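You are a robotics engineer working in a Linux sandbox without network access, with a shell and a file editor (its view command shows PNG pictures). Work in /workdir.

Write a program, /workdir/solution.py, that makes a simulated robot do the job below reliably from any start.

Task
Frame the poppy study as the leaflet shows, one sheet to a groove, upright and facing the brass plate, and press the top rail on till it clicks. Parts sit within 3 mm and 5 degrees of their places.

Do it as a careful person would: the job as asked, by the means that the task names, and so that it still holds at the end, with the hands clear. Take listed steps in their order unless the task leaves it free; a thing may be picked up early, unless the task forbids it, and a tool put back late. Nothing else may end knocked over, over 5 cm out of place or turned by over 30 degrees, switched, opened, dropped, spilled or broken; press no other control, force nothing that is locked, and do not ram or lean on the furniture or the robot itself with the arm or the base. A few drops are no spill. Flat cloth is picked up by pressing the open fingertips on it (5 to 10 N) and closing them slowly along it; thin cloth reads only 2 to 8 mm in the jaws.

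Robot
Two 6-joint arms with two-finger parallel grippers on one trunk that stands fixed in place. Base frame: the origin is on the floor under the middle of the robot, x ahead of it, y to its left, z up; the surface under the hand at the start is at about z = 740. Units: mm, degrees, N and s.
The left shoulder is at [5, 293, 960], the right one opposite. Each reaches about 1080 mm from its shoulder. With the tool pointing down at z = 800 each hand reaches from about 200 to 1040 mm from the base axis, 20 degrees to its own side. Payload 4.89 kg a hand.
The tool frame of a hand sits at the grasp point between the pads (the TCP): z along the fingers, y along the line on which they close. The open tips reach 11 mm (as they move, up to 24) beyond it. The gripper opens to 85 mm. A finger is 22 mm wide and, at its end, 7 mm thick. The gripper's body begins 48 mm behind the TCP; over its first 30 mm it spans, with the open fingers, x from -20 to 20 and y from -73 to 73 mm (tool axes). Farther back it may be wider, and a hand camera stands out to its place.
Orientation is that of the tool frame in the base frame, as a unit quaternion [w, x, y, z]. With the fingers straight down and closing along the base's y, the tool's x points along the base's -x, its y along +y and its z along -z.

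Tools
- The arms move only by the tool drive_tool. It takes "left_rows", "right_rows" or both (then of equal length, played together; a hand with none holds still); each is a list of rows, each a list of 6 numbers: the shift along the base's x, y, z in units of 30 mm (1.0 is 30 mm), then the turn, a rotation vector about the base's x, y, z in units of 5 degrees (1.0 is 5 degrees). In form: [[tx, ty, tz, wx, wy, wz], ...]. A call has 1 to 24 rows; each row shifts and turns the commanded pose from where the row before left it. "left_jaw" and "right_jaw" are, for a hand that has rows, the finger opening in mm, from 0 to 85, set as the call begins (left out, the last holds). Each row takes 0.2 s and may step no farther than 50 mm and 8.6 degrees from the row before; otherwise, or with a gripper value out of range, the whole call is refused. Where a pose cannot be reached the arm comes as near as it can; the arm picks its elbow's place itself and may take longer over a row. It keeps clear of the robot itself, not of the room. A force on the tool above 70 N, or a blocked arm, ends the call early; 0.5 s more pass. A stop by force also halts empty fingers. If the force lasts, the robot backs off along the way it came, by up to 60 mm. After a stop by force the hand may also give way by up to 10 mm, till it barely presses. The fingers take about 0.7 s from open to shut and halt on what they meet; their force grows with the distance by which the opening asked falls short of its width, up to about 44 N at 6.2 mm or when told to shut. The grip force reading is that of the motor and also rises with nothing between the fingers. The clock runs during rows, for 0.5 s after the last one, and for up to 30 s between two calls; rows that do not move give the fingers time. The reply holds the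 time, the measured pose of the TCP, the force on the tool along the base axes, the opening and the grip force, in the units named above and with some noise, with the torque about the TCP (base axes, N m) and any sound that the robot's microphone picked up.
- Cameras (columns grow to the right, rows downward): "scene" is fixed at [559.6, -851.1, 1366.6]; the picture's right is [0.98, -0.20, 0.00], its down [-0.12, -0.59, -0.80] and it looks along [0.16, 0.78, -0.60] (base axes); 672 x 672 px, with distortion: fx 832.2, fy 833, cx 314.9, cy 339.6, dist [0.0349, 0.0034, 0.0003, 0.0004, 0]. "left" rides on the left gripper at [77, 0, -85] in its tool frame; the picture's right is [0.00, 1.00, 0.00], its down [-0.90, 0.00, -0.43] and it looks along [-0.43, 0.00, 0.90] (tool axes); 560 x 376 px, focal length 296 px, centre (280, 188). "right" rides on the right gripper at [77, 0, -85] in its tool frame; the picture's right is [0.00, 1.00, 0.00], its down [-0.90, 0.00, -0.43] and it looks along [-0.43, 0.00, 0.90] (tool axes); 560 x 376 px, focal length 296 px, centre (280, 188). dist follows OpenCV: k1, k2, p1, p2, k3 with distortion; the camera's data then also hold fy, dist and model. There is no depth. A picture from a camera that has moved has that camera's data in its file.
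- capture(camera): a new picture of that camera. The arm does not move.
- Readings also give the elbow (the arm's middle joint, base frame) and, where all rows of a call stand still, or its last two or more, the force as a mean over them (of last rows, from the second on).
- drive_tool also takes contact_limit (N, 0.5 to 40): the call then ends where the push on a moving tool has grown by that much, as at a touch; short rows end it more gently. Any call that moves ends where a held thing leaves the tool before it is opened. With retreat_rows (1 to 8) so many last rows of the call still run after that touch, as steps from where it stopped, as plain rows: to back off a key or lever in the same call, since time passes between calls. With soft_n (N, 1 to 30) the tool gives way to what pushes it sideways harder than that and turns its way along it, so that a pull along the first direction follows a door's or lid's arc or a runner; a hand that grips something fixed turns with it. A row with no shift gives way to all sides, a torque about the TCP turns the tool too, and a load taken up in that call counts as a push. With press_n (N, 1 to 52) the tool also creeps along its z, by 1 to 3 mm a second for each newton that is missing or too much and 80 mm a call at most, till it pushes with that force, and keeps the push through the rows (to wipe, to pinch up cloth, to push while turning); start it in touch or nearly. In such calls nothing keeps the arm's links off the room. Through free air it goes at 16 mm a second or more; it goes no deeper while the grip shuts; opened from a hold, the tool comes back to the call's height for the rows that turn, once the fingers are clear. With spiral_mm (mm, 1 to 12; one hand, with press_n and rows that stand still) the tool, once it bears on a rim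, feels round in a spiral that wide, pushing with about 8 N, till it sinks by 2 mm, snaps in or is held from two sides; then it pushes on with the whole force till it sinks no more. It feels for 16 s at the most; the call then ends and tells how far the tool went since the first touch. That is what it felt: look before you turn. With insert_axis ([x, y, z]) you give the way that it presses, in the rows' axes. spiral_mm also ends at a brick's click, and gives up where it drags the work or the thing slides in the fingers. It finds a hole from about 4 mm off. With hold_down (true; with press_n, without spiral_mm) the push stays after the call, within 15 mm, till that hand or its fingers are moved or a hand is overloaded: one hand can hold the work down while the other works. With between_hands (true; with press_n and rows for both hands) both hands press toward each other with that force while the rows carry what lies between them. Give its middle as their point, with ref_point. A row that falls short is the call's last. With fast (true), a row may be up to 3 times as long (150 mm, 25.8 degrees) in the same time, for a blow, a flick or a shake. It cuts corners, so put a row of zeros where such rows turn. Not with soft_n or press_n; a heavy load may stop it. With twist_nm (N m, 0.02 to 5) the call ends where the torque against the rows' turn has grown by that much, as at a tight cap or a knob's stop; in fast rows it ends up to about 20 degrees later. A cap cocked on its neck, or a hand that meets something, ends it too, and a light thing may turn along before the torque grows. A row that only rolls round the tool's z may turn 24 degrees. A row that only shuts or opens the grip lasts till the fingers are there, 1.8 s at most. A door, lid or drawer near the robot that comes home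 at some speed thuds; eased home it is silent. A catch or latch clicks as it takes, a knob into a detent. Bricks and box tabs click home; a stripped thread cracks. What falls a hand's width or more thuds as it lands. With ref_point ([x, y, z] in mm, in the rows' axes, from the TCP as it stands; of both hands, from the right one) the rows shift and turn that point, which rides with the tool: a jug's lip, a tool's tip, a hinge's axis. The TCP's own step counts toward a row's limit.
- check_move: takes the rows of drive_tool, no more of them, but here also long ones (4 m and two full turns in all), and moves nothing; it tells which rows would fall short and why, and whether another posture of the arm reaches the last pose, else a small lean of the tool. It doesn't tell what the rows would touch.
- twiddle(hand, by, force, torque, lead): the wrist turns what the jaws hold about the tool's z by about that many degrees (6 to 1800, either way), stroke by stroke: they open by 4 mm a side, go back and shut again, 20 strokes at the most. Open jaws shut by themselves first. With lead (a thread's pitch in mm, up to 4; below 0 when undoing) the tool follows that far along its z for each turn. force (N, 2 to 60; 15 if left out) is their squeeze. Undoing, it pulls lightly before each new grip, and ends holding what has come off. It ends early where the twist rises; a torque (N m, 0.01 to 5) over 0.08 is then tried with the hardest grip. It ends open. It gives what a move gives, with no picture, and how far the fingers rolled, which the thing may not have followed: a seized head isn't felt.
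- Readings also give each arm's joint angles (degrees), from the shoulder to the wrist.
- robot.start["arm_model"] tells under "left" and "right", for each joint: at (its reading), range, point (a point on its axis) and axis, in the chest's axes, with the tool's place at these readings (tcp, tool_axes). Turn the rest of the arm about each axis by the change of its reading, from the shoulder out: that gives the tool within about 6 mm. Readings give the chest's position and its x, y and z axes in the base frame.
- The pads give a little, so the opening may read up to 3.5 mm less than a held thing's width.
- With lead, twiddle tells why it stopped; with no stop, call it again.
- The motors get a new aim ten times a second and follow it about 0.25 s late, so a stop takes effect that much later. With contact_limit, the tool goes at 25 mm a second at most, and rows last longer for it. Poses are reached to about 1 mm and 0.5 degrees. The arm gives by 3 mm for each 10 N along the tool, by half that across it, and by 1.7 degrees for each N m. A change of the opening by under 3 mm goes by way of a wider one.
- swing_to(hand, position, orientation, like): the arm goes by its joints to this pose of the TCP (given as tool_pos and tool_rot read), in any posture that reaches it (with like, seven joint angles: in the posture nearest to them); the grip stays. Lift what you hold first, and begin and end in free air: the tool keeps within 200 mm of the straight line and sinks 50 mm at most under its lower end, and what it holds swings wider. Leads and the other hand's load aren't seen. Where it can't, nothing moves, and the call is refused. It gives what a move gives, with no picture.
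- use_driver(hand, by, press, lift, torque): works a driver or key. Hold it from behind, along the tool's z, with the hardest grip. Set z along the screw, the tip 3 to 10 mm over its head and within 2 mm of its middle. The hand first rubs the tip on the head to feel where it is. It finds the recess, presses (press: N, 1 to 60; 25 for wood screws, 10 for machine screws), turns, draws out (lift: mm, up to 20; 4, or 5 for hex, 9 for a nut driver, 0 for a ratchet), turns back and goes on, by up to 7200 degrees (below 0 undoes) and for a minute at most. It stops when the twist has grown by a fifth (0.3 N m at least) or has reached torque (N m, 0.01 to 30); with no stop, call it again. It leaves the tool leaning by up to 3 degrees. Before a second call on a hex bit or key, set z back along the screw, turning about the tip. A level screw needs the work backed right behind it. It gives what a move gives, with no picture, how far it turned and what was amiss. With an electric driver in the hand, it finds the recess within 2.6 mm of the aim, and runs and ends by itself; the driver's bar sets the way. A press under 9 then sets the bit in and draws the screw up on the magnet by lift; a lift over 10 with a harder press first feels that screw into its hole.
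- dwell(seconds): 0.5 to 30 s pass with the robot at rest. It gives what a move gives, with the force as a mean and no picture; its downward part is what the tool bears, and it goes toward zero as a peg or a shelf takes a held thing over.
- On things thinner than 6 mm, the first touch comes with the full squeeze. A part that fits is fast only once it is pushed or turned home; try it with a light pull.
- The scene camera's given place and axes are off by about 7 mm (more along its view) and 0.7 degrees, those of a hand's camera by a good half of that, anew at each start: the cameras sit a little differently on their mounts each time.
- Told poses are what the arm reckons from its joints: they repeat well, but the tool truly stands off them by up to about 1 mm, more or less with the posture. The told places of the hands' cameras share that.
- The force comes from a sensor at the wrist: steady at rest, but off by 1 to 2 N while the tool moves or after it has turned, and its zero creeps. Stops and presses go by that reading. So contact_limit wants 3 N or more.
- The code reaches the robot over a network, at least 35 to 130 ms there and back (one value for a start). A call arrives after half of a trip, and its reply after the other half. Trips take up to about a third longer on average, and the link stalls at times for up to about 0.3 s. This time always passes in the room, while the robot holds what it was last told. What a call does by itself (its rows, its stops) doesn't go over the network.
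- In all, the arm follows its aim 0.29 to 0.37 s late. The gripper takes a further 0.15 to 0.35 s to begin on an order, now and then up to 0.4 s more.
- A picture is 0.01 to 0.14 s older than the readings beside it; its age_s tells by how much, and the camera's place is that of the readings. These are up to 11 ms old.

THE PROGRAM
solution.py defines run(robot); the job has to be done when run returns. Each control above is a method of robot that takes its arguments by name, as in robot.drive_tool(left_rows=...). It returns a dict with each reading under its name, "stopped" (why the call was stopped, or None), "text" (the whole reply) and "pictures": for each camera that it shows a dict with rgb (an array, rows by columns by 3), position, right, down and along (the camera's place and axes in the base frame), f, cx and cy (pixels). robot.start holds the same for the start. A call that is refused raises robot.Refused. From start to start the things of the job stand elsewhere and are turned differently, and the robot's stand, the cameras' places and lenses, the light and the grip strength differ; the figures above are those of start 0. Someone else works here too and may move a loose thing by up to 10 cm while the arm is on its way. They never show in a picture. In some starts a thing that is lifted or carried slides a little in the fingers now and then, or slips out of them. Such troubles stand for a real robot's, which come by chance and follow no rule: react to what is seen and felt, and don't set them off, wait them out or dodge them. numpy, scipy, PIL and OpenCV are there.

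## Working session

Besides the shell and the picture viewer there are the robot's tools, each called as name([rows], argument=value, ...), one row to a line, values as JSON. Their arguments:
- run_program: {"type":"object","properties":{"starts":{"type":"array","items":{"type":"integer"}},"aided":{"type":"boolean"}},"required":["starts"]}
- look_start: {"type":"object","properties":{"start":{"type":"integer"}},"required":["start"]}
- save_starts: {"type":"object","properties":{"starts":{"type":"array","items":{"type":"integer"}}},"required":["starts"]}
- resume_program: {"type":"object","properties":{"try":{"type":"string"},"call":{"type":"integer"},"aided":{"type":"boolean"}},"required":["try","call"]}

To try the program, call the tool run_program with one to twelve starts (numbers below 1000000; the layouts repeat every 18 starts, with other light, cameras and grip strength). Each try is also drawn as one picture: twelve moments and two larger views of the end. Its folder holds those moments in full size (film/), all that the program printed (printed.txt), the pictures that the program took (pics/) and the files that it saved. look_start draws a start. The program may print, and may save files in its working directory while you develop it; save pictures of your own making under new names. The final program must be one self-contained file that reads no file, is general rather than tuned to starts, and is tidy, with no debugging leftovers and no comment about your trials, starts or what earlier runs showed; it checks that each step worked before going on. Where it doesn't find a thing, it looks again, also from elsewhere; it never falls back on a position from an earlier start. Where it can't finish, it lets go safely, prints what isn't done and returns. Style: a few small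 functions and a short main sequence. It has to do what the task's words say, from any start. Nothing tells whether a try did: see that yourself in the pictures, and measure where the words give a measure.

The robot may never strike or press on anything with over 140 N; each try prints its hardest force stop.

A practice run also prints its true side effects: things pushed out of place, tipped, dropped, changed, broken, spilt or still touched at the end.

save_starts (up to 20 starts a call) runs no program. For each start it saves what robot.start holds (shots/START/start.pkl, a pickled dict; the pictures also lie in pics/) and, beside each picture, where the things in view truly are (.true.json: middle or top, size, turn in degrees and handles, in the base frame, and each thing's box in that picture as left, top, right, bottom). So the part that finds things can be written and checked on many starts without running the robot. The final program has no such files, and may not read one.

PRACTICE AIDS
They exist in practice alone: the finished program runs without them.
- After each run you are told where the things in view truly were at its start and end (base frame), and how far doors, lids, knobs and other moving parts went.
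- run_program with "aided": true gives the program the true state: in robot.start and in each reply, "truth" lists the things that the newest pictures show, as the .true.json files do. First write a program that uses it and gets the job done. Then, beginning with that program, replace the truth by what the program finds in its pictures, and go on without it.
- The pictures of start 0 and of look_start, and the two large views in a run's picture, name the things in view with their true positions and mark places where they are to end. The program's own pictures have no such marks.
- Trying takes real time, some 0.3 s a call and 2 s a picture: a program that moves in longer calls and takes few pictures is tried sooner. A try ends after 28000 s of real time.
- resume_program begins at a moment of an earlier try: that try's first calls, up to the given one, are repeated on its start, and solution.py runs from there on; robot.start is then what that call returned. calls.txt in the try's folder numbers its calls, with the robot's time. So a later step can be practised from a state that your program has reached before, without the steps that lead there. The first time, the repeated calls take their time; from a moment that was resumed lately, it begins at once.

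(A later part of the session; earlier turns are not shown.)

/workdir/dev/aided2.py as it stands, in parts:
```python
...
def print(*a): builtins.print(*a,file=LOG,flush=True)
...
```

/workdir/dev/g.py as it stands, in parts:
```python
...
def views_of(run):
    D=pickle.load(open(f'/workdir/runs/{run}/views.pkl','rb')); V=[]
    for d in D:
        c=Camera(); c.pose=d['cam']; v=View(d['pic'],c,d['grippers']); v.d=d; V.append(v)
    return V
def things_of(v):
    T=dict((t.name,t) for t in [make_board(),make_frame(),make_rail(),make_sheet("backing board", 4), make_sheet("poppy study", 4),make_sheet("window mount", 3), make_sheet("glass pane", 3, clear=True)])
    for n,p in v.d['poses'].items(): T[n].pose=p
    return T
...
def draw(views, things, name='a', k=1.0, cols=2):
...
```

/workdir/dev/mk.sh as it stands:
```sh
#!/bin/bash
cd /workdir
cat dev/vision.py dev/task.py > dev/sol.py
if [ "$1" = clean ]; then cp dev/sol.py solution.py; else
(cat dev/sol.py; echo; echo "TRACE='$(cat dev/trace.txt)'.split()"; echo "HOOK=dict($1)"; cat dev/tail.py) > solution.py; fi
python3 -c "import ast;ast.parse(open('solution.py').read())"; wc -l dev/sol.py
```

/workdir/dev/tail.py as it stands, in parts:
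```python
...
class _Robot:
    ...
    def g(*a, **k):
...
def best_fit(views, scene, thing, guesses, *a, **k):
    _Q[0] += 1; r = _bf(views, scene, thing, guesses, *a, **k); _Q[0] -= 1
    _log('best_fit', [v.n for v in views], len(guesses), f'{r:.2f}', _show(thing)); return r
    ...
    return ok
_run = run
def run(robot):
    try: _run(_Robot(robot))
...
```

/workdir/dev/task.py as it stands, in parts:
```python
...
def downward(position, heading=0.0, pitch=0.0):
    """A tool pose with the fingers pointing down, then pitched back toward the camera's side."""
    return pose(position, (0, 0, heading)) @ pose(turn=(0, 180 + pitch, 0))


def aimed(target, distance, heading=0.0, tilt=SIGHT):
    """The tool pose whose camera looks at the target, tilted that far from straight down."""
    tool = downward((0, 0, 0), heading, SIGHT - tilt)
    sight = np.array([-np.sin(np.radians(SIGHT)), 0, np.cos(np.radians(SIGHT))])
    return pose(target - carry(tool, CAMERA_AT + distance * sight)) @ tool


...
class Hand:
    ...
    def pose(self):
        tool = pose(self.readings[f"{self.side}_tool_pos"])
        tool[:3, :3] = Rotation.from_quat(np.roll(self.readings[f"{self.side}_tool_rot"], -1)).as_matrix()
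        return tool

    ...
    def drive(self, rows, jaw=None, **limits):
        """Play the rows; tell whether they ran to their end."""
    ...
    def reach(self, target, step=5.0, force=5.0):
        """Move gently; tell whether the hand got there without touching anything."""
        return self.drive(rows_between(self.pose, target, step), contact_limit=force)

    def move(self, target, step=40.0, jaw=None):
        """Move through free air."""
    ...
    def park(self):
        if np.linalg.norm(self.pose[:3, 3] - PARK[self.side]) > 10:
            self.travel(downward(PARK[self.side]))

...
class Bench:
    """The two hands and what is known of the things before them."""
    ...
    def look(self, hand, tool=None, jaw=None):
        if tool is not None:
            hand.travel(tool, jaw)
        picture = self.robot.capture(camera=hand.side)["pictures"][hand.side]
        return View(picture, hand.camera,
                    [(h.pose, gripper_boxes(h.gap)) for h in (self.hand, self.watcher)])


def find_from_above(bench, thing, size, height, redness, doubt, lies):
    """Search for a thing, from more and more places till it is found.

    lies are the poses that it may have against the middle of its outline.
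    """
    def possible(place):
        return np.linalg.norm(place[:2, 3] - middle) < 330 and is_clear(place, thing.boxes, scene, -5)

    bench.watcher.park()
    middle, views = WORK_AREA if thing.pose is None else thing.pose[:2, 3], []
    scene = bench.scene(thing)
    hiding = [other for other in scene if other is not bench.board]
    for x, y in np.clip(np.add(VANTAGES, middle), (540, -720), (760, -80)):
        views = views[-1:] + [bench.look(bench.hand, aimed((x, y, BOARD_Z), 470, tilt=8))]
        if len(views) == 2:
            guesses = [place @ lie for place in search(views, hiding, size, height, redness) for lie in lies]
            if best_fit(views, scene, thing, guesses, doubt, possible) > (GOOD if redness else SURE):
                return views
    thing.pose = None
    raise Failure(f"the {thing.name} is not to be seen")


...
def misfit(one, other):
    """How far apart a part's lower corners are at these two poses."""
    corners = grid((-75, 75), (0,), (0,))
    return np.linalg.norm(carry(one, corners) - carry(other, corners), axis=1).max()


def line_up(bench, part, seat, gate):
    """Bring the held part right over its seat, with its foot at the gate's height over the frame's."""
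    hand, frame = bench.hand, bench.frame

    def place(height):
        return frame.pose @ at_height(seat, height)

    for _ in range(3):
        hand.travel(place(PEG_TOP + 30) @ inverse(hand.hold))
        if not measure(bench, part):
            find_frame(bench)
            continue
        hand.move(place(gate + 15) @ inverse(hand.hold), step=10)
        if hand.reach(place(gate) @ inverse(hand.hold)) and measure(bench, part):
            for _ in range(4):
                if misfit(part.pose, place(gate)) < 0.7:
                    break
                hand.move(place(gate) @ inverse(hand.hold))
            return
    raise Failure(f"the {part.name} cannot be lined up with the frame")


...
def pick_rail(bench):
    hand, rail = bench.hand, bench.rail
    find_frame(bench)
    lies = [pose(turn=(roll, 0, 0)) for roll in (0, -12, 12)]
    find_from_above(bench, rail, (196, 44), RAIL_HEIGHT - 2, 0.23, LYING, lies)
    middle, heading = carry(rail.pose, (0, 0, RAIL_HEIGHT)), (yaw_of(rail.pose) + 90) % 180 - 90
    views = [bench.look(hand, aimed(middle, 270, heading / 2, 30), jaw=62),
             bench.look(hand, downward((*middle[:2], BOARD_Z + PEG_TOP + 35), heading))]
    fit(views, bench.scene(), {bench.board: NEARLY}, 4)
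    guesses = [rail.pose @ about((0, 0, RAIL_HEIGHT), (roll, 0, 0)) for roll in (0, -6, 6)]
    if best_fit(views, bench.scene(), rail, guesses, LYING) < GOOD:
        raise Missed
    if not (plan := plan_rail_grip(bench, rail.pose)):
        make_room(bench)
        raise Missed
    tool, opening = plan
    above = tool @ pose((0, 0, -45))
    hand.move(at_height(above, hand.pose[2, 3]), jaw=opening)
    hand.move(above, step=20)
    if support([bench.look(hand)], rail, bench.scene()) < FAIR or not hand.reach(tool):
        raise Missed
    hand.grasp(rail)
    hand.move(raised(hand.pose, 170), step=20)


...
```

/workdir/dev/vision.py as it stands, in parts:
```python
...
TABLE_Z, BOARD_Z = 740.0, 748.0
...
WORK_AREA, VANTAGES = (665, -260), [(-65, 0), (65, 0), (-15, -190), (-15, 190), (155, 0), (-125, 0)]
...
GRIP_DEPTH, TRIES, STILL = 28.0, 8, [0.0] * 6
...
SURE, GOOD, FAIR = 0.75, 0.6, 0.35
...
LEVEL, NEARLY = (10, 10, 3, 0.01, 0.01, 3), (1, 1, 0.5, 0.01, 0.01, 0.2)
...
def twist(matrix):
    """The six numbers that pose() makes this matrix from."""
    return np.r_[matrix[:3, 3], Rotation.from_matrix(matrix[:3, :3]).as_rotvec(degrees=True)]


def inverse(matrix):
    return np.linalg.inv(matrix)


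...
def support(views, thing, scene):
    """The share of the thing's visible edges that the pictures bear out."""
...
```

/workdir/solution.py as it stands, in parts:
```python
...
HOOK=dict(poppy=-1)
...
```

```bash
cd /workdir && n=$(grep -n "view 65 right" runs/019_start41/log.txt | head -1 | cut -d: -f1); sed -n "$((n)),$((n+62))p" runs/019_start41/log.txt | cut -c1-190; python3 - <<'EOF'
exec(open('/workdir/dev/g.py').read())
V=views_of('019_start41')
T=things_of(V[60])
draw([V[60],V[59],V[72],V[73]],list(T.values()))
EOF
```

```text
  view 65 right
  #238 402.9 r [579.8, -70.3, 990.5] 44.0 F [-1.0, 0.3, 0.5] gap 62.3 0.0   
  #239 405.2 r [606.8, -42.7, 989.5] 87.8 F [-1.3, 1.0, 0.3] gap 62.3 0.0   
  #240 406.5 r [607.5, -43.7, 931.1] 87.9 F [-0.8, 1.2, 0.9] gap 62.3 0.0   
  view 66 right
  fit [65, 66] framing board mid[ 687.57 -207.72  756.59] yaw -91.34 tilt[-0.01  0.01] [0.85 0.98]
  best_fit [65, 66] 3 0.96 top rail mid[607.55 -44.18 757.83] yaw -92.04 tilt[-0.58 -0.07]
  #242 412.3 r [607.6, -64.7, 931.2] -91.9 F [0.7, -0.1, 0.0] gap 62.3 0.1 {'right_jaw': 62}  
  #243 414.4 r [608.1, -63.5, 816.9] -91.9 F [0.4, -0.6, -0.1] gap 62.3 0.0   
  view 67 right
  support [67] top rail 0.50
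  #245 417.3 r [606.9, -64.1, 770.4] -91.9 F [-0.2, 0.1, 0.7] gap 62.3 0.1 {'contact_limit': 5.0}  
  #246 419.4 r [606.9, -64.1, 770.4] -91.9 F [0.1, 0.0, 0.2] gap 44.1 22.2 {'right_jaw': 0}  
  #247 422.1 r [606.9, -64.6, 940.3] -91.9 F [0.3, -0.2, -1.5] gap 44.1 22.2   
        * top rail ([607.0, -45.0, 928.0], 88.0, 0, [918.0, 937.0])
 == press_rail
  == line_up top rail
   #248 423.6 r [606.7, -64.4, 1035.8] -91.9 F [-0.2, 0.1, -1.2] gap 44.1 23.1   
         * top rail ([607.0, -46.0, 1023.0], 88.0, 0, [1013.0, 1032.0])
   #249 426.6 r [723.5, -257.7, 1034.7] -14.8 F [-0.5, 1.3, -0.5] gap 44.1 23.1   
         * top rail ([705.0, -253.0, 1022.0], 165.0, 1, [1011.0, 1032.0])
   #250 428.1 r [724.3, -257.4, 947.8] -14.4 F [-0.2, 1.1, -0.5] gap 44.1 22.6   
         * top rail ([706.0, -253.0, 935.0], 166.0, 1, [925.0, 945.0])
   == measure top rail
    #251 431.6 l [717.7, -95.2, 1050.5] -94.7 F [0.8, 0.0, 2.9] gap 85.1 0.2   
    view 68 left
    view 69 right
    fit [68] framing board mid[ 687.57 -207.72  756.59] yaw -91.34 tilt[-0.01  0.01] [0.46]
    fit [68] cam [ 3.01  3.08 -4.71 -0.04  0.09  0.24]
    fit [68, 69] framing board mid[ 687.53 -207.79  756.45] yaw -91.30 tilt[-0.01  0.01] [0.46 0.98]
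    fit [68, 69] box frame mid[ 704.55 -252.7   817.45] yaw 165.19 tilt[-0. -0.] [0.99 0.  ]
    fit [68, 69] cam [ 2.97  3.24 -4.61 -0.    0.1   0.24]
    support [68] box frame 0.99
    best_fit [68] 9 1.00 top rail mid[ 706.42 -253.08  934.89] yaw -14.46 tilt[ 1.04 -0.04]
    fit [68, 69] box frame mid[ 704.66 -252.32  817.48] yaw 165.20 tilt[-0. -0.] [0.99 0.  ]
    fit [68, 69] top rail mid[ 706.56 -252.74  934.98] yaw -14.51 tilt[ 1.05 -0.01] [1.   0.32]
    fit [68, 69] cam [ 3.    3.34 -4.95  0.03  0.11  0.24]
   -> measure True
   #254 433.5 r [721.8, -256.8, 937.4] -14.8 F [-0.5, 0.8, -0.4] gap 44.1 22.3   
         * top rail ([703.0, -252.0, 924.0], 165.0, 0, [915.0, 934.0])
   #255 434.8 r [723.0, -257.1, 922.5] -14.8 F [0.1, 0.0, -0.9] gap 44.1 22.6 {'contact_limit': 5.0}  
         * top rail ([705.0, -252.0, 910.0], 165.0, 1, [900.0, 920.0])
   == measure top rail
    view 70 left
    view 71 right
    fit [70] framing board mid[ 687.53 -207.79  756.45] yaw -91.30 tilt[-0.01  0.01] [0.17]
    fit [70] cam [ 2.86  3.33 -4.94 -0.01  0.14  0.19]
    fit [70, 71] framing board mid[ 687.43 -208.13  756.51] yaw -91.27 tilt[-0.01  0.01] [0.17 0.98]
    fit [70, 71] box frame mid[ 704.43 -252.29  817.57] yaw 165.24 tilt[-0. -0.] [0.99 0.  ]
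    fit [70, 71] cam [ 2.74  3.46 -4.99  0.03  0.13  0.22]
    support [70] box frame 0.99
    best_fit [70] 9 0.99 top rail mid[ 705.16 -252.58  909.65] yaw -14.96 tilt[-0.28 -0.05]
    fit [70, 71] box frame mid[ 704.73 -251.34  817.26] yaw 165.23 tilt[-0. -0.] [0.98 0.  ]
    fit [70, 71] top rail mid[ 705.42 -251.72  909.2 ] yaw -15.00 tilt[-0.36 -0.03] [0.99 0.6 ]
    fit [70, 71] cam [ 2.81  3.   -5.47  0.09  0.14  0.24]
   -> measure True
   misfit 1.07 [ 0.77 -0.26 -0.55 -0.36 -0.03 -0.23]
   #258 436.4 r [722.5, -256.4, 923.7] -14.2 F [-0.1, 0.0, -1.4] gap 44.1 23.5   
         * top rail ([704.0, -252.0, 911.0], 166.0, 0, [901.0, 921.0])
   misfit 1.08 [-0.01  0.23  0.74 -0.05  0.24  0.34]
   #259 437.7 r [721.5, -256.7, 923.2] -14.8 F [0.1, 0.1, -1.1] gap 44.1 22.9   
         * top rail ([703.0, -252.0, 910.0], 165.0, 0, [901.0, 920.0])
   misfit 0.85 [-0.73  0.03  0.11  0.35 -0.17 -0.23]
```

View /workdir/v/a.png

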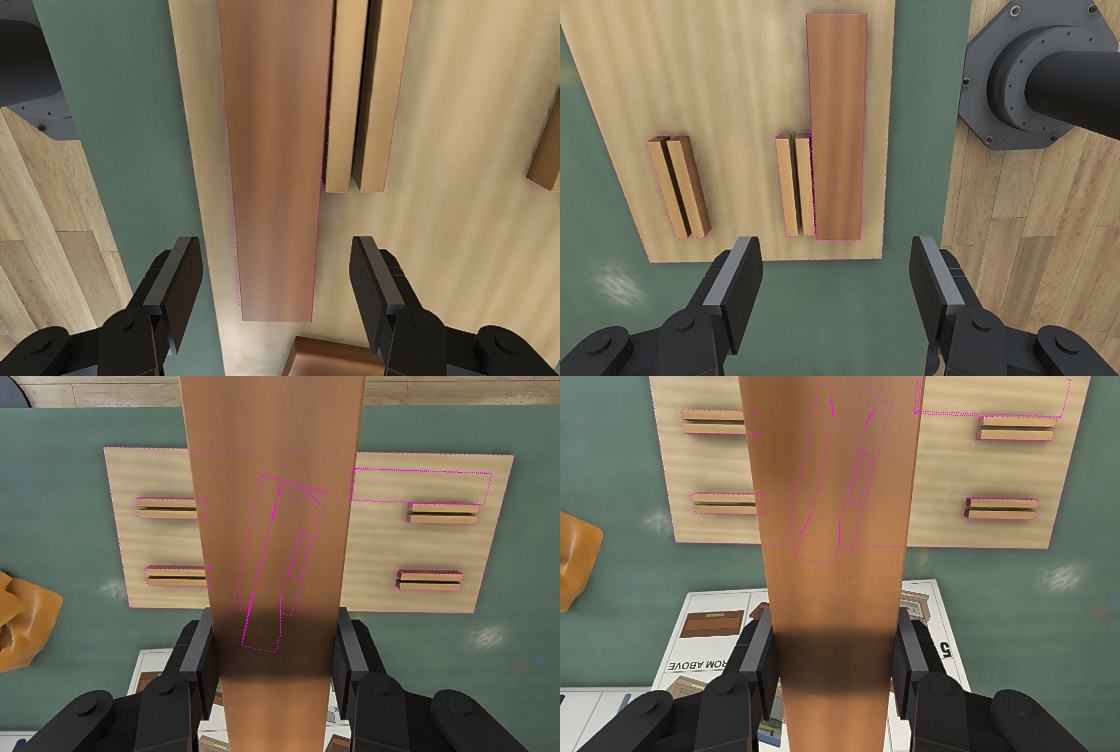

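```bash
cd /workdir && n=$(grep -n "#259 " runs/019_start41/log.txt | head -1 | cut -d: -f1); sed -n "$((n)),$((n+26))p" runs/019_start41/log.txt | cut -c1-190; grep -h -A4 "== press_rail\|snap" runs/019_start36/log.txt | cut -c1-200 | tail -12;  grep -B12 "snap" runs/019_start36/log.txt | cut -c1-200
```

```text
   #259 437.7 r [721.5, -256.7, 923.2] -14.8 F [0.1, 0.1, -1.1] gap 44.1 22.9   
         * top rail ([703.0, -252.0, 910.0], 165.0, 0, [901.0, 920.0])
   misfit 0.85 [-0.73  0.03  0.11  0.35 -0.17 -0.23]
   #260 438.8 r [722.5, -257.0, 922.6] -14.3 F [-0.3, 0.3, -1.2] gap 44.1 23.0   
         * top rail ([704.0, -252.0, 910.0], 166.0, 1, [900.0, 920.0])
   misfit 1.17 [ 0.29 -0.46 -0.49 -0.35 -0.14  0.34]
   #261 439.9 r [722.8, -257.3, 923.5] -14.8 F [-0.1, 0.3, -1.1] gap 44.1 22.7   
         * top rail ([704.0, -252.0, 910.0], 165.0, 0, [901.0, 920.0])
  #262 441.5 r [722.3, -257.0, 917.0] -14.9 F [-0.3, -0.9, -1.5] gap 44.1 23.3 {'contact_limit': 6} STOP  the force on the tool changed by as much as  
        * top rail ([704.0, -252.0, 905.0], 165.0, 3, [891.0, 919.0])
 -> press_rail False
 #263 445.1 l [450.0, 299.7, 1100.2] -0.1 F [-0.6, -0.1, -0.2] gap 85.1 0.0   
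 #264 446.6 r [722.8, -257.0, 1035.1] -14.8 F [-0.2, -0.2, -1.2] gap 44.1 22.7   
       * top rail ([705.0, -252.0, 1023.0], 165.0, 3, [1009.0, 1037.0])
 #265 448.1 r [639.9, -250.9, 1120.0] -0.0 F [0.1, 0.1, -0.9] gap 44.1 21.8   
       * top rail ([620.0, -251.0, 1110.0], 180.0, 9, [1085.0, 1135.0])
 view 72 right
 #267 449.9 r [760.5, -251.3, 1118.9] -0.0 F [-0.1, 0.0, -1.2] gap 44.1 22.6   
       * top rail ([741.0, -251.0, 1109.0], 180.0, 10, [1083.0, 1135.0])
       * top rail ([740.0, -251.0, 1109.0], 180.0, 10, [1084.0, 1135.0])
 view 73 right
 best_fit [72, 73] 12 0.15 box frame mid[ 568.71 -189.35  816.37] yaw 177.49 tilt[-0.  0.]
 #269 453.6 r [690.2, -441.6, 1120.3] 0.0 F [-0.2, 0.5, -1.2] gap 44.1 22.6   
       * top rail ([670.0, -441.0, 1111.0], 180.0, 9, [1085.0, 1136.0])
       * top rail ([670.0, -441.0, 1110.0], 180.0, 9, [1085.0, 1136.0])
 view 74 right
 best_fit [73, 74] 12 0.00 box frame mid[ 568.71 -189.35  816.37] yaw 177.49 tilt[-0.  0.]
 == press_rail
  == line_up top rail
   #247 421.9 r [602.2, -228.9, 1034.6] -89.2 F [0.2, -0.1, -1.5] gap 43.9 39.1   
         * top rail ([602.0, -230.0, 1021.0], -89.0, 0, [1011.0, 1031.0])
   #248 423.7 r [722.7, -228.6, 1034.9] -89.2 F [-0.4, -0.3, -1.2] gap 43.9 39.1   
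--
  #261 439.6 r [722.7, -227.7, 909.3] -89.2 F [-0.2, 1.2, -1.0] gap 43.9 39.0 {'contact_limit': 6} STOP  the force on the tool changed by as much as  ['heard: snap']
        * window mount ([718.0, -228.0, 830.0], -89.0, 0, [775.0, 885.0])
        * backing board ([736.0, -229.0, 830.0], -89.0, 0, [775.0, 885.0])
        * top rail ([722.0, -228.0, 896.0], -89.0, 0, [886.0, 905.0])
 -> press_rail True
   misfit 1.04 [-0.66 -0.08 -0.61  1.28  0.15  0.15]
   #257 434.0 r [722.6, -228.4, 923.7] -89.6 F [0.0, 0.1, -1.1] gap 43.9 38.7   
         * top rail ([722.0, -229.0, 910.0], -90.0, 1, [900.0, 920.0])
   misfit 0.96 [ 0.68  0.15  0.38 -0.1   0.07 -0.25]
   #258 435.1 r [722.8, -227.3, 923.3] -89.6 F [-0.1, 0.1, -1.2] gap 43.9 39.0   
         * top rail ([722.0, -228.0, 910.0], -90.0, 1, [900.0, 920.0])
   misfit 0.81 [-0.42  0.36 -0.02 -0.1   0.07 -0.25]
   #259 436.3 r [721.9, -227.1, 923.0] -89.0 F [0.2, 0.1, -1.1] gap 43.9 39.2   
         * top rail ([721.0, -228.0, 909.0], -89.0, 1, [899.0, 920.0])
   misfit 1.17 [-0.63 -0.55 -0.32 -0.1   0.08  0.32]
   #260 437.4 r [722.8, -228.2, 923.9] -89.0 F [-0.2, -0.1, -1.0] gap 43.9 38.8   
         * top rail ([722.0, -229.0, 910.0], -89.0, 1, [900.0, 920.0])
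  #261 439.6 r [722.7, -227.7, 909.3] -89.2 F [-0.2, 1.2, -1.0] gap 43.9 39.0 {'contact_limit': 6} STOP  the force on the tool changed by as much as  ['heard: snap']
```

```bash
cd /workdir && cat dev/vision.py dev/task.py > solution.py && cat >> solution.py <<'EOF'

def run(robot):
    b = Bench(robot); h = b.hand
    np.set_printoptions(precision=2, suppress=True, linewidth=200)
    h.move(downward((700, -250, 1000), -15))
    p0 = h.pose
    for name, kw, dz in (('plain', {}, 0.3), ('contact', dict(contact_limit=6), 0.3), ('tiny', {}, 0.02)):
        out = []
        for k in range(24):
            h.drive([[0, 0, dz * (-1) ** k, 0, 0, 0], STILL], **kw)
            out.append(np.r_[(h.pose - p0)[:3, 3] - (0, 0, 30 * dz * (k % 2 == 0)), twist(inverse(p0) @ h.pose)[3:]])
        out = np.array(out)
        print(name, 'mean', out.mean(0), 'sd', out.std(0), 'sd of steps', np.diff(out, axis=0).std(0))
        print(out[:, 0])
EOF
```

```text
(no output)
```

run_program(starts=[36], aided=true)

```text
start 36: the program ran to its end; ended at 90 s after 73 calls; force stops 0; side effects: none; picture: runs/020_start36/film.png
truly, at the start (base frame, mm): box frame middle [722.0, -228.0, 822.0], turned -89.0 degrees; glass pane middle [634.0, -24.0, 803.0], turned -89.0 degrees; window mount middle [753.0, -433.0, 803.0], turned -89.0 degrees; poppy study middle [640.0, -434.0, 803.0], turned -89.0 degrees; backing board middle [744.0, -23.0, 803.0], turned -89.0 degrees; top rail middle [602.0, -230.0, 757.0], turned -89.0 degrees; framing board middle [682.0, -229.0, 753.0], turned -89.0 degrees
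truly, at the end (base frame, mm): box frame middle [722.0, -228.0, 822.0], turned -89.0 degrees; glass pane middle [634.0, -24.0, 803.0], turned -89.0 degrees; window mount middle [753.0, -433.0, 803.0], turned -89.0 degrees; poppy study middle [640.0, -434.0, 803.0], turned -89.0 degrees; backing board middle [744.0, -23.0, 803.0], turned -89.0 degrees; top rail middle [602.0, -230.0, 757.0], turned -89.0 degrees; framing board middle [682.0, -229.0, 753.0], turned -89.0 degrees; frame leaflet middle [987.0, -190.0, 873.0], turned -85.0 degrees
plain mean [-0.06 -0.07 -0.18 -0.01 -0.11  0.  ] sd [0.21 0.14 0.23 0.   0.02 0.  ] sd of steps [0.26 0.17 0.34 0.   0.03 0.  ]
[ 0.2  0.   0.   0.   0.2 -0.2  0.   0.   0.1 -0.1  0.3 -0.5 -0.1 -0.3 -0.4 -0.5 -0.2 -0.1 -0.2 -0.1  0.1  0.1  0.1  0.1]
contact mean [-0.03  0.02 -0.06 -0.01 -0.11  0.  ] sd [0.29 0.3  0.25 0.   0.02 0.  ] sd of steps [0.33 0.32 0.26 0.   0.03 0.  ]
[ 0.3 -0.1 -0.3  0.   0.1  0.   0.3  0.3 -0.6 -0.4 -0.3 -0.3 -0.1  0.  -0.1  0.   0.   0.1  0.2  0.3  0.4  0.   0.2 -0.8]
tiny mean [ 0.29 -0.51 -0.13 -0.01 -0.11  0.  ] sd [0.13 0.14 0.24 0.   0.   0.  ] sd of steps [0.16 0.18 0.45 0.   0.   0.  ]
[0.3 0.5 0.3 0.6 0.4 0.3 0.3 0.1 0.2 0.4 0.3 0.3 0.2 0.3 0.4 0.3 0.3 0.  0.  0.3 0.2 0.4 0.3 0.3]
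```

```bash
cd /workdir && cat dev/vision.py dev/task.py > solution.py && cat >> solution.py <<'EOF'

def run(robot):
    b = Bench(robot); h = b.hand
    np.set_printoptions(precision=2, suppress=True, linewidth=200)
    h.move(downward((700, -250, 1000), -15))
    p0 = h.pose
    cmd = np.zeros(6)
    seq = [(5, .1)] * 8 + [(5, -.1)] * 8 + [(0, .2)] * 8 + [(0, -.2)] * 8
    for i, d in seq:
        row = np.zeros(6); row[i] = d; cmd += row
        h.drive([list(row / (30, 30, 30, 5, 5, 5)), STILL])
        m = np.r_[(h.pose - p0)[:3, 3], twist(h.pose @ inverse(p0))[3:]]
        print(f'{cmd[i]:.1f}', m)
EOF
```

```text
(no output)
```

run_program(starts=[36], aided=true)

```text
start 36: the program ran to its end; ended at 40 s after 33 calls; force stops 0; side effects: none; picture: runs/021_start36/film.png
truly, at the start (base frame, mm): box frame middle [722.0, -228.0, 822.0], turned -89.0 degrees; glass pane middle [634.0, -24.0, 803.0], turned -89.0 degrees; window mount middle [753.0, -433.0, 803.0], turned -89.0 degrees; poppy study middle [640.0, -434.0, 803.0], turned -89.0 degrees; backing board middle [744.0, -23.0, 803.0], turned -89.0 degrees; top rail middle [602.0, -230.0, 757.0], turned -89.0 degrees; framing board middle [682.0, -229.0, 753.0], turned -89.0 degrees
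truly, at the end (base frame, mm): box frame middle [722.0, -228.0, 822.0], turned -89.0 degrees; glass pane middle [634.0, -24.0, 803.0], turned -89.0 degrees; window mount middle [753.0, -433.0, 803.0], turned -89.0 degrees; poppy study middle [640.0, -434.0, 803.0], turned -89.0 degrees; backing board middle [744.0, -23.0, 803.0], turned -89.0 degrees; top rail middle [602.0, -230.0, 757.0], turned -89.0 degrees; framing board middle [682.0, -229.0, 753.0], turned -89.0 degrees; frame leaflet middle [987.0, -190.0, 873.0], turned -85.0 degrees
0.1 [ 0.   -0.2   0.2  -0.01 -0.11  0.  ]
0.2 [ 0.   -0.2   0.2  -0.01 -0.11  0.  ]
0.3 [ 0.   -0.2   0.2  -0.01 -0.11  0.  ]
0.4 [ 0.   -0.2   0.2  -0.01 -0.11  0.47]
0.5 [ 0.   -0.2   0.2  -0.01 -0.11  0.47]
0.6 [ 0.   -0.2   0.2  -0.01 -0.11  0.47]
0.7 [ 0.   -0.2   0.2  -0.01 -0.11  0.47]
0.8 [ 0.   -0.2   0.2  -0.01 -0.11  0.47]
0.7 [ 0.   -0.2   0.2  -0.01 -0.11  0.47]
0.6 [ 0.   -0.2   0.2  -0.01 -0.11  0.47]
0.5 [ 0.   -0.2   0.2  -0.01 -0.11  0.47]
0.4 [ 0.   -0.2   0.2  -0.01 -0.11  0.47]
0.3 [ 0.   -0.2   0.2  -0.01 -0.11  0.47]
0.2 [ 0.   -0.2   0.2  -0.01 -0.11  0.  ]
0.1 [ 0.   -0.2   0.2  -0.01 -0.11  0.  ]
0.0 [ 0.   -0.2   0.2  -0.01 -0.11  0.  ]
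0.2 [ 0.   -0.2   0.2  -0.01 -0.11  0.  ]
0.4 [ 0.   -0.2   0.2  -0.01 -0.11  0.  ]
0.6 [ 0.   -0.2   0.2  -0.01 -0.11  0.  ]
0.8 [ 1.1  -0.4   0.   -0.01 -0.11  0.  ]
1.0 [ 1.1  -0.4   0.   -0.01 -0.11  0.  ]
1.2 [ 1.1  -0.4   0.   -0.01 -0.11  0.  ]
1.4 [ 1.1  -0.4   0.   -0.01 -0.11  0.  ]
1.6 [ 1.1  -0.4   0.   -0.01 -0.11  0.  ]
1.4 [ 1.1  -0.4   0.   -0.01 -0.11  0.  ]
1.2 [ 1.1  -0.4   0.   -0.01 -0.11  0.  ]
1.0 [ 1.1  -0.4   0.   -0.01 -0.11  0.  ]
0.8 [ 1.1  -0.4   0.   -0.01 -0.11  0.  ]
0.6 [ 1.1  -0.4   0.   -0.01 -0.11  0.  ]
0.4 [ 0.   -0.1  -0.2  -0.01 -0.11  0.  ]
0.2 [ 0.1  -0.1  -0.1  -0.01 -0.11  0.  ]
0.0 [ 0.1  -0.2  -0.1  -0.01 -0.11  0.  ]
```

```bash
cd /workdir && cat dev/vision.py dev/task.py > solution.py && cat >> solution.py <<'EOF'

def run(robot):
    b = Bench(robot); h = b.hand
    np.set_printoptions(precision=2, suppress=True, linewidth=200)
    h.move(downward((700, -250, 1000), -15))
    h.move(downward((700, -250, 950), -15))
    p0 = h.pose
    rng = np.random.default_rng(1)
    for name, dz, kw in (('5', 5, {}), ('3c', 3, dict(contact_limit=6)), ('2.2', 2.2, {}), ('10', 10, {}), ('5c', 5, dict(contact_limit=6)), ('30', 30, {})):
        errs = []
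        cmd = globals().setdefault('CMD', np.zeros(6))
        for k in range(16):
            new = np.r_[rng.uniform(-.6, .6, 2), dz * (k % 2 == 0), rng.uniform(-.3, .3, 3)]
            h.drive([list((new - cmd) / (30, 30, 30, 5, 5, 5)), STILL], **kw); cmd[:] = new
            errs.append(np.r_[(h.pose - p0)[:3, 3], twist(h.pose @ inverse(p0))[3:]] - cmd)
        print(name, 'mean', np.mean(errs, 0), 'sd', np.std(errs, 0))
EOF
```

```text
(no output)
```

run_program(starts=[36], aided=true)

```text
start 36: the program ran to its end; ended at 115 s after 98 calls; force stops 0; side effects: none; picture: runs/022_start36/film.png
truly, at the start (base frame, mm): box frame middle [722.0, -228.0, 822.0], turned -89.0 degrees; glass pane middle [634.0, -24.0, 803.0], turned -89.0 degrees; window mount middle [753.0, -433.0, 803.0], turned -89.0 degrees; poppy study middle [640.0, -434.0, 803.0], turned -89.0 degrees; backing board middle [744.0, -23.0, 803.0], turned -89.0 degrees; top rail middle [602.0, -230.0, 757.0], turned -89.0 degrees; framing board middle [682.0, -229.0, 753.0], turned -89.0 degrees
truly, at the end (base frame, mm): box frame middle [722.0, -228.0, 822.0], turned -89.0 degrees; glass pane middle [634.0, -24.0, 803.0], turned -89.0 degrees; window mount middle [753.0, -433.0, 803.0], turned -89.0 degrees; poppy study middle [640.0, -434.0, 803.0], turned -89.0 degrees; backing board middle [744.0, -23.0, 803.0], turned -89.0 degrees; top rail middle [602.0, -230.0, 757.0], turned -89.0 degrees; framing board middle [682.0, -229.0, 753.0], turned -89.0 degrees; frame leaflet middle [987.0, -190.0, 873.0], turned -85.0 degrees
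5 mean [-0.43 -0.27  0.15 -0.04 -0.12  0.19] sd [0.21 0.27 0.11 0.15 0.14 0.14]
3c mean [-0.4  -0.32  0.17 -0.07 -0.12  0.2 ] sd [0.38 0.25 0.18 0.16 0.17 0.12]
2.2 mean [-0.74 -0.41  0.1   0.05 -0.07  0.06] sd [0.3  0.28 0.22 0.16 0.2  0.13]
10 mean [-0.64 -0.17 -0.02 -0.06 -0.08  0.08] sd [0.29 0.25 0.33 0.16 0.15 0.13]
5c mean [-0.61 -0.32  0.01 -0.02 -0.09  0.11] sd [0.24 0.39 0.21 0.16 0.14 0.12]
30 mean [-0.77 -0.48 -0.01 -0.07 -0.07  0.16] sd [0.32 0.25 0.26 0.14 0.1  0.15]
```

```bash
cd /workdir && cat dev/vision.py dev/task.py > solution.py && cat >> solution.py <<'EOF'

def run(robot):
    b = Bench(robot); h = b.hand
    np.set_printoptions(precision=2, suppress=True, linewidth=200)
    h.move(downward((700, -250, 1000), -15))
    h.move(downward((700, -250, 950), -15))
    p0 = h.pose
    rng = np.random.default_rng(1)
    cmd = np.zeros(6); U = np.array([30, 30, 30, 5, 5, 5])
    for away in ((0, 0, 4, 0, 0, 1.5), (0, 0, 4, 0, 0, 3), (0, 0, 4, 0, 0, 6), (0, 0, 4, 1.5, 1.5, 1.5), (4, 4, 4, 0, 0, 2), (0, 0, 12, 0, 0, 2)):
        errs = []
        for k in range(14):
            new = np.r_[rng.uniform(-.8, .8, 3), rng.uniform(-.4, .4, 3)]
            h.drive([list((new - cmd + away) / U), STILL, list(-np.array(away) / U), STILL]); cmd[:] = new
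            errs.append(np.r_[(h.pose - p0)[:3, 3], twist(h.pose @ inverse(p0))[3:]] - cmd)
        print(away, 'mean', np.mean(errs, 0), 'sd', np.std(errs, 0))
EOF
```

```text
(no output)
```

run_program(starts=[36], aided=true)

```text
start 36: the program ran to its end; ended at 135 s after 86 calls; force stops 0; side effects: none; picture: runs/023_start36/film.png
truly, at the start (base frame, mm): box frame middle [722.0, -228.0, 822.0], turned -89.0 degrees; glass pane middle [634.0, -24.0, 803.0], turned -89.0 degrees; window mount middle [753.0, -433.0, 803.0], turned -89.0 degrees; poppy study middle [640.0, -434.0, 803.0], turned -89.0 degrees; backing board middle [744.0, -23.0, 803.0], turned -89.0 degrees; top rail middle [602.0, -230.0, 757.0], turned -89.0 degrees; framing board middle [682.0, -229.0, 753.0], turned -89.0 degrees
truly, at the end (base frame, mm): box frame middle [722.0, -228.0, 822.0], turned -89.0 degrees; glass pane middle [634.0, -24.0, 803.0], turned -89.0 degrees; window mount middle [753.0, -433.0, 803.0], turned -89.0 degrees; poppy study middle [640.0, -434.0, 803.0], turned -89.0 degrees; backing board middle [744.0, -23.0, 803.0], turned -89.0 degrees; top rail middle [602.0, -230.0, 757.0], turned -89.0 degrees; framing board middle [682.0, -229.0, 753.0], turned -89.0 degrees; frame leaflet middle [987.0, -190.0, 873.0], turned -85.0 degrees
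(0, 0, 4, 0, 0, 1.5) mean [-0.35 -0.31 -0.09 -0.05 -0.07  0.07] sd [0.18 0.24 0.31 0.16 0.12 0.12]
(0, 0, 4, 0, 0, 3) mean [-0.41 -0.32  0.03  0.02 -0.11  0.17] sd [0.28 0.27 0.18 0.15 0.12 0.09]
(0, 0, 4, 0, 0, 6) mean [-0.5  -0.23  0.07 -0.04 -0.09  0.12] sd [0.18 0.29 0.23 0.13 0.11 0.09]
(0, 0, 4, 1.5, 1.5, 1.5) mean [-0.41 -0.06  0.36  0.02 -0.1   0.  ] sd [0.24 0.22 0.3  0.09 0.1  0.13]
(4, 4, 4, 0, 0, 2) mean [-0.33 -0.16  0.4  -0.04 -0.14  0.13] sd [0.16 0.23 0.19 0.13 0.11 0.13]
(0, 0, 12, 0, 0, 2) mean [-0.66 -0.    0.53 -0.06 -0.09  0.12] sd [0.16 0.23 0.32 0.11 0.11 0.11]
```

```bash
cd /workdir && python3 - <<'EOF'
s=open('dev/task.py').read()
s=s.replace('''            for _ in range(4):
                if misfit(part.pose, place(gate)) < 0.7:
                    break
                hand.move(place(gate) @ inverse(hand.hold))
            return
''','''            hand.move(place(gate) @ inverse(hand.hold))
            return
''')
s=s.replace('''    bench.watcher.park()
    middle, views = WORK_AREA if thing.pose is None else thing.pose[:2, 3], []
    scene = bench.scene(thing)
    hiding = [other for other in scene if other is not bench.board]
    for x, y in np.clip(np.add(VANTAGES, middle), (540, -720), (760, -80)):
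        views = views[-1:] + [bench.look(bench.hand, aimed((x, y, BOARD_Z), 470, tilt=8))]
''','''    bench.watcher.park()
    middle, views = WORK_AREA if thing.pose is None else thing.pose[:2, 3], []
    hand, scene = bench.hand, bench.scene(thing, bench.hand.part)
    hiding = [other for other in scene if other is not bench.board]
    for x, y in np.clip(np.add(VANTAGES, middle), (540, -720), (760, -20)):
        views = views[-1:] + [bench.look(hand, aimed((x, y, BOARD_Z), 470, tilt=8))]
        if hand.part:
            views[-1].grippers.append((hand.part.pose, hand.part.boxes))
''')
s=s.replace('''    if support([bench.look(hand)], rail, bench.scene()) < FAIR or not hand.reach(tool):
''','''    if best_fit([bench.look(hand)], bench.scene(), rail, [rail.pose], NEARLY) < FAIR or not hand.reach(tool):
''')
open('dev/task.py','w').write(s)
t=open('dev/tail.py').read()
t=t.replace("_run = run\n","""_pr = press_rail
def press_rail(bench):
    if HOOK.get('railmiss') and 'rail' not in _done:
        _done.add('rail'); return False
    return _pr(bench)
_run = run
""")
open('dev/tail.py','w').write(t)
EOF
dev/mk.sh "poppy=1,railmiss=1"
```

```text
996 dev/sol.py
```

run_program(starts=[36,41], aided=true)

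```text
start 36: the program ran to its end; ended at 535 s after 305 calls; force stops 0; side effects: none; picture: runs/024_start36/film.png
truly, at the start (base frame, mm): box frame middle [722.0, -228.0, 822.0], turned -89.0 degrees; glass pane middle [634.0, -24.0, 803.0], turned -89.0 degrees; window mount middle [753.0, -433.0, 803.0], turned -89.0 degrees; poppy study middle [640.0, -434.0, 803.0], turned -89.0 degrees; backing board middle [744.0, -23.0, 803.0], turned -89.0 degrees; top rail middle [602.0, -230.0, 757.0], turned -89.0 degrees; framing board middle [682.0, -229.0, 753.0], turned -89.0 degrees
truly, at the end (base frame, mm): box frame middle [722.0, -228.0, 822.0], turned -89.0 degrees; glass pane middle [708.0, -229.0, 830.0], turned -89.0 degrees; window mount middle [718.0, -229.0, 830.0], turned -89.0 degrees; poppy study middle [726.0, -228.0, 830.0], turned -89.0 degrees; top rail middle [722.0, -228.0, 896.0], turned -89.0 degrees; framing board middle [682.0, -229.0, 753.0], turned -89.0 degrees; frame leaflet middle [987.0, -190.0, 873.0], turned -85.0 degrees; yellow painting shirt middle [671.0, 385.0, 764.0], its own corners (two of the hem, then the upper outer ends) [[647.0, 412.0, 741.0], [634.0, 364.0, 742.0], [696.0, 294.0, 741.0], [576.0, 463.0, 743.0]], the middle of its top edge [674.0, 426.0, 741.0], 25% lying open
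The study is framed and the top rail has clicked on.

start 41: the program ran to its end; ended at 300 s after 173 calls; force stops 0; side effects: none; picture: runs/024_start41/film.png
truly, at the start (base frame, mm): box frame middle [704.0, -253.0, 822.0], turned 165.0 degrees; glass pane middle [647.0, -3.0, 803.0], turned -91.0 degrees; window mount middle [750.0, -415.0, 803.0], turned -91.0 degrees; poppy study middle [637.0, -413.0, 803.0], turned -91.0 degrees; backing board middle [757.0, -5.0, 803.0], turned -91.0 degrees; top rail middle [607.0, -45.0, 757.0], turned 88.0 degrees
truly, at the end (base frame, mm): box frame middle [704.0, -253.0, 822.0], turned 165.0 degrees; window mount middle [747.0, -415.0, 803.0], turned -90.0 degrees; poppy study middle [520.0, -710.0, 742.0], turned -85.0 degrees; backing board middle [700.0, -266.0, 830.0], turned 165.0 degrees; red duster middle [669.0, -903.0, 754.0], its own corners [[752.0, -842.0, 741.0], [749.0, -956.0, 741.0], [678.0, -1017.0, 741.0], [548.0, -873.0, 741.0]], 42% lying open; orange duster middle [849.0, -739.0, 755.0], its own corners [[868.0, -713.0, 741.0], [879.0, -797.0, 741.0], [809.0, -690.0, 741.0], [793.0, -628.0, 741.0]], 35% lying open
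Stopped: the fallen poppy study cannot be slid to the table's edge. Not fitted: poppy study, window mount, glass pane, top rail.
```

```bash
cd /workdir; n=$(grep -n "HOOK topple" runs/024_start41/log.txt | head -1 | cut -d: -f1); tail -n +$n runs/024_start41/log.txt | grep "best_fit\|press_n\|check\|\* \|!!\|==" | cut -c1-200 | tail -50; echo ------; n=$(grep -n "HOOK topple" runs/024_start36/log.txt | head -1 | cut -d: -f1); tail -n +$n runs/024_start36/log.txt | grep "best_fit.*\(mid.*top\|box\)\|\* poppy\|!!\|== [st]" | cut -c1-160 | head -50
```

```text
  best_fit [27, 28] 36 0.99 poppy study mid[ 690.81 -512.66  756.66] x[-0.01 -0.99 -0.17] top[-1.    0.01  0.01]
  == slide poppy study
   check every row is in reach
         * poppy study ([690.0, -514.0, 757.0], -90.0, 90, [740.0, 775.0])
   #109 191.5 r [691.2, -513.0, 787.3] -0.6 F [-1.3, -0.5, 6.6] gap 40.5 1.0 {'press_n': 6}  
   #110 196.8 r [688.4, -602.6, 772.5] -0.6 F [-0.2, 0.6, 1.2] gap 40.1 0.3 {'press_n': 6}  
         * window mount ([748.0, -415.0, 803.0], -90.0, 1, [748.0, 858.0])
         * poppy study ([689.0, -538.0, 755.0], -91.0, 90, [740.0, 770.0])
        * window mount ([747.0, -415.0, 803.0], -90.0, 0, [748.0, 858.0])
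  best_fit [29, 30] 36 0.99 poppy study mid[ 689.35 -536.46  754.44] x[-0.03 -0.99 -0.14] top[-1.    0.02  0.02]
  == slide poppy study
   check every row is in reach
   #120 211.2 r [689.9, -536.7, 783.8] -1.6 F [-1.0, -0.5, 6.5] gap 40.5 1.0 {'press_n': 6}  
   #121 215.3 r [688.3, -600.2, 770.7] -1.7 F [1.5, 2.4, 5.9] gap 40.9 1.9 {'press_n': 6}  
         * poppy study ([689.0, -579.0, 746.0], -89.0, 90, [740.0, 752.0])
        * poppy study ([689.0, -580.0, 746.0], -89.0, 90, [740.0, 752.0])
  best_fit [31, 32] 36 1.00 poppy study mid[ 689.09 -578.92  746.26] x[ 0.01 -1.   -0.05] top[-1.   -0.02  0.01]
  == slide poppy study
   check every row is in reach
   #131 230.2 r [689.8, -578.9, 771.9] 1.1 F [-1.7, -0.2, 6.5] gap 40.5 1.1 {'press_n': 6}  
   #132 232.3 r [689.1, -602.3, 766.3] 1.1 F [-0.6, 4.3, 7.9] gap 41.2 2.7 {'press_n': 6}  
         * poppy study ([690.0, -590.0, 742.0], -89.0, 90, [740.0, 744.0])
        * poppy study ([689.0, -590.0, 742.0], -89.0, 90, [740.0, 744.0])
  best_fit [33, 34] 36 1.00 poppy study mid[ 689.9  -589.15  742.32] x[ 0.01 -1.    0.  ] top[-1.   -0.01  0.01]
  == slide poppy study
   check every row is in reach
         * poppy study ([690.0, -590.0, 742.0], -89.0, 90, [740.0, 744.0])
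   #142 247.3 r [690.3, -589.9, 766.6] 1.0 F [-2.0, 0.2, 6.6] gap 40.1 0.1 {'press_n': 6}  
   #143 248.9 r [689.7, -602.8, 766.5] 1.0 F [-0.4, 3.7, 6.9] gap 40.9 2.0 {'press_n': 6}  
         * poppy study ([689.0, -603.0, 742.0], -89.0, 90, [740.0, 744.0])
  best_fit [35, 36] 36 1.00 poppy study mid[ 688.99 -602.29  742.1 ] x[ 0.01 -1.   -0.  ] top[-1.   -0.01  0.01]
  == slide poppy study
   check every row is in reach
   #153 263.8 r [689.4, -602.4, 766.7] 0.9 F [-1.7, -0.1, 6.9] gap 40.5 0.5 {'press_n': 6}  
   #154 269.3 r [611.7, -652.0, 766.4] 0.9 F [2.7, 1.5, 6.3] gap 40.5 0.4 {'press_n': 6}  
         * poppy study ([611.0, -652.0, 742.0], -88.0, 90, [740.0, 744.0])
   #155 274.9 r [532.4, -703.0, 766.2] 0.9 F [2.6, 1.2, 6.5] gap 40.5 1.0 {'press_n': 6}  
         * poppy study ([534.0, -702.0, 742.0], -85.0, 90, [740.0, 744.0])
   #156 276.2 r [522.1, -708.5, 766.4] 0.9 F [2.9, 1.8, 7.3] gap 40.5 0.8 {'press_n': 6}  
         * poppy study ([523.0, -707.0, 742.0], -85.0, 90, [740.0, 744.0])
  best_fit [37, 38] 36 0.98 poppy study mid[ 524.44 -706.43  741.89] x[ 0.08 -1.    0.01] top[-0.99 -0.08  0.06]
  == slide poppy study
   check every row is in reach
         * poppy study ([523.0, -708.0, 742.0], -85.0, 90, [740.0, 744.0])
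   #166 290.4 r [524.6, -706.9, 766.5] 4.8 F [-1.3, 0.0, 6.4] gap 40.5 0.9 {'press_n': 6}  
   #167 291.5 r [521.5, -709.8, 766.3] 4.8 F [1.7, 1.4, 6.5] gap 40.5 1.2 {'press_n': 6}  
         * poppy study ([520.0, -710.0, 742.0], -85.0, 90, [740.0, 744.0])
  best_fit [39, 40] 36 0.98 poppy study mid[ 520.79 -709.43  741.65] x[ 0.08 -1.    0.  ] top[-1.   -0.08  0.05]
  !! pick_fallen Failure("the fallen poppy study cannot be slid to the table's edge")
 !! frame_sheet Failure("the fallen poppy study cannot be slid to the table's edge")
------
       * poppy study ([640.0, -434.0, 827.0], -89.0, 0, [772.0, 882.0])
       * poppy study ([654.0, -435.0, 825.0], -89.0, 8, [770.0, 880.0])
       * poppy study ([693.0, -434.0, 768.0], -89.0, 90, [766.0, 770.0])
  best_fit [19, 20] 36 0.81 poppy study mid[ 680.23 -433.95  767.44] x[ 0.01 -1.   -0.01] top[-1.   -0.01  0.  ]
  == slide poppy study
         * poppy study ([696.0, -516.0, 760.0], -88.0, 90, [740.0, 780.0])
         * poppy study ([699.0, -583.0, 747.0], -86.0, 90, [740.0, 753.0])
        * poppy study ([698.0, -583.0, 747.0], -86.0, 90, [740.0, 753.0])
  best_fit [23, 24] 36 1.00 poppy study mid[ 698.73 -582.44  746.24] x[ 0.07 -1.   -0.05] top[-1.   -0.07 -0.  ]
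  == slide poppy study
         * poppy study ([700.0, -611.0, 742.0], -86.0, 90, [740.0, 744.0])
  best_fit [25, 26] 36 1.00 poppy study mid[ 700.05 -610.51  743.83] x[ 0.06 -1.    0.  ] top[-1.   -0.06  0.01]
  == slide poppy study
         * poppy study ([618.0, -655.0, 742.0], -85.0, 90, [740.0, 744.0])
         * poppy study ([534.0, -701.0, 742.0], -85.0, 90, [740.0, 744.0])
         * poppy study ([519.0, -709.0, 742.0], -85.0, 90, [740.0, 744.0])
  best_fit [27, 28] 36 1.00 poppy study mid[ 520.31 -708.43  742.91] x[ 0.09 -1.    0.01] top[-0.99 -0.09  0.05]
  == scoop poppy study
         * poppy study ([525.0, -708.0, 759.0], -85.0, 109, [740.0, 779.0])
         * poppy study ([537.0, -707.0, 769.0], -84.0, 120, [740.0, 799.0])
  == turn_over poppy study
         * poppy study ([535.0, -707.0, 1000.0], -84.0, 123, [969.0, 1032.0])
         * poppy study ([536.0, -706.0, 998.0], -85.0, 128, [962.0, 1034.0])
         * poppy study ([535.0, -708.0, 792.0], -85.0, 128, [756.0, 827.0])
         * poppy study ([536.0, -707.0, 776.0], -85.0, 128, [740.0, 812.0])
         * poppy study ([553.0, -706.0, 777.0], -85.0, 130, [740.0, 813.0])
         * poppy study ([570.0, -705.0, 742.0], -84.0, 90, [740.0, 744.0])
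   best_fit [29, 30] 36 1.00 poppy study mid[ 570.2  -704.6   742.85] x[ 0.1  -0.99  0.  ] top[-0.99 -0.1   0.  ]
   == slide poppy study
          * poppy study ([520.0, -710.0, 742.0], -85.0, 90, [740.0, 744.0])
         * poppy study ([519.0, -710.0, 742.0], -85.0, 90, [740.0, 744.0])
   best_fit [33, 34] 36 1.00 poppy study mid[ 520.12 -709.78  742.99] x[ 0.08 -1.   -0.  ] top[-1.   -0.08 -0.  ]
   == scoop poppy study
          * poppy study ([525.0, -709.0, 758.0], -86.0, 73, [740.0, 776.0])
          * poppy study ([537.0, -708.0, 768.0], -85.0, 62, [740.0, 795.0])
       * poppy study ([536.0, -707.0, 1003.0], -85.0, 60, [974.0, 1033.0])
         * poppy study ([728.0, -227.0, 972.0], -89.0, 1, [916.0, 1028.0])
          * poppy study ([728.0, -228.0, 972.0], -89.0, 1, [916.0, 1027.0])
          * poppy study ([729.0, -228.0, 972.0], -89.0, 1, [916.0, 1027.0])
         * poppy study ([727.0, -229.0, 959.0], -89.0, 1, [904.0, 1014.0])
         * poppy study ([727.0, -230.0, 944.0], -89.0, 1, [889.0, 1000.0])
          * poppy study ([727.0, -230.0, 944.0], -89.0, 1, [889.0, 999.0])
         * poppy study ([727.0, -229.0, 944.0], -89.0, 1, [889.0, 999.0])
        * poppy study ([726.0, -229.0, 941.0], -89.0, 1, [886.0, 996.0])
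       * poppy study ([727.0, -228.0, 941.0], -89.0, 1, [885.0, 996.0])
       * poppy study ([726.0, -228.0, 974.0], -89.0, 1, [919.0, 1030.0])
       * poppy study ([650.0, -228.0, 1059.0], 0.0, 7, [995.0, 1123.0])
       * poppy study ([752.0, -227.0, 1059.0], 0.0, 7, [994.0, 1123.0])
       * poppy study ([752.0, -227.0, 1059.0], 0.0, 7, [995.0, 1123.0])
 best_fit [39, 40] 12 0.94 box frame mid[ 722.11 -227.51  817.45] yaw -89.20 tilt[ 0. -0.]
```

```bash
cd /workdir && python3 - <<'EOF'
exec(open('/workdir/dev/g.py').read())
V=views_of('024_start36')
L=[v for v in V if v.d['hand']=='left']
print(len(V),len(L))
draw([L[-1],V[-1]],[],k=1.2)
EOF
```

```text
87 15
```

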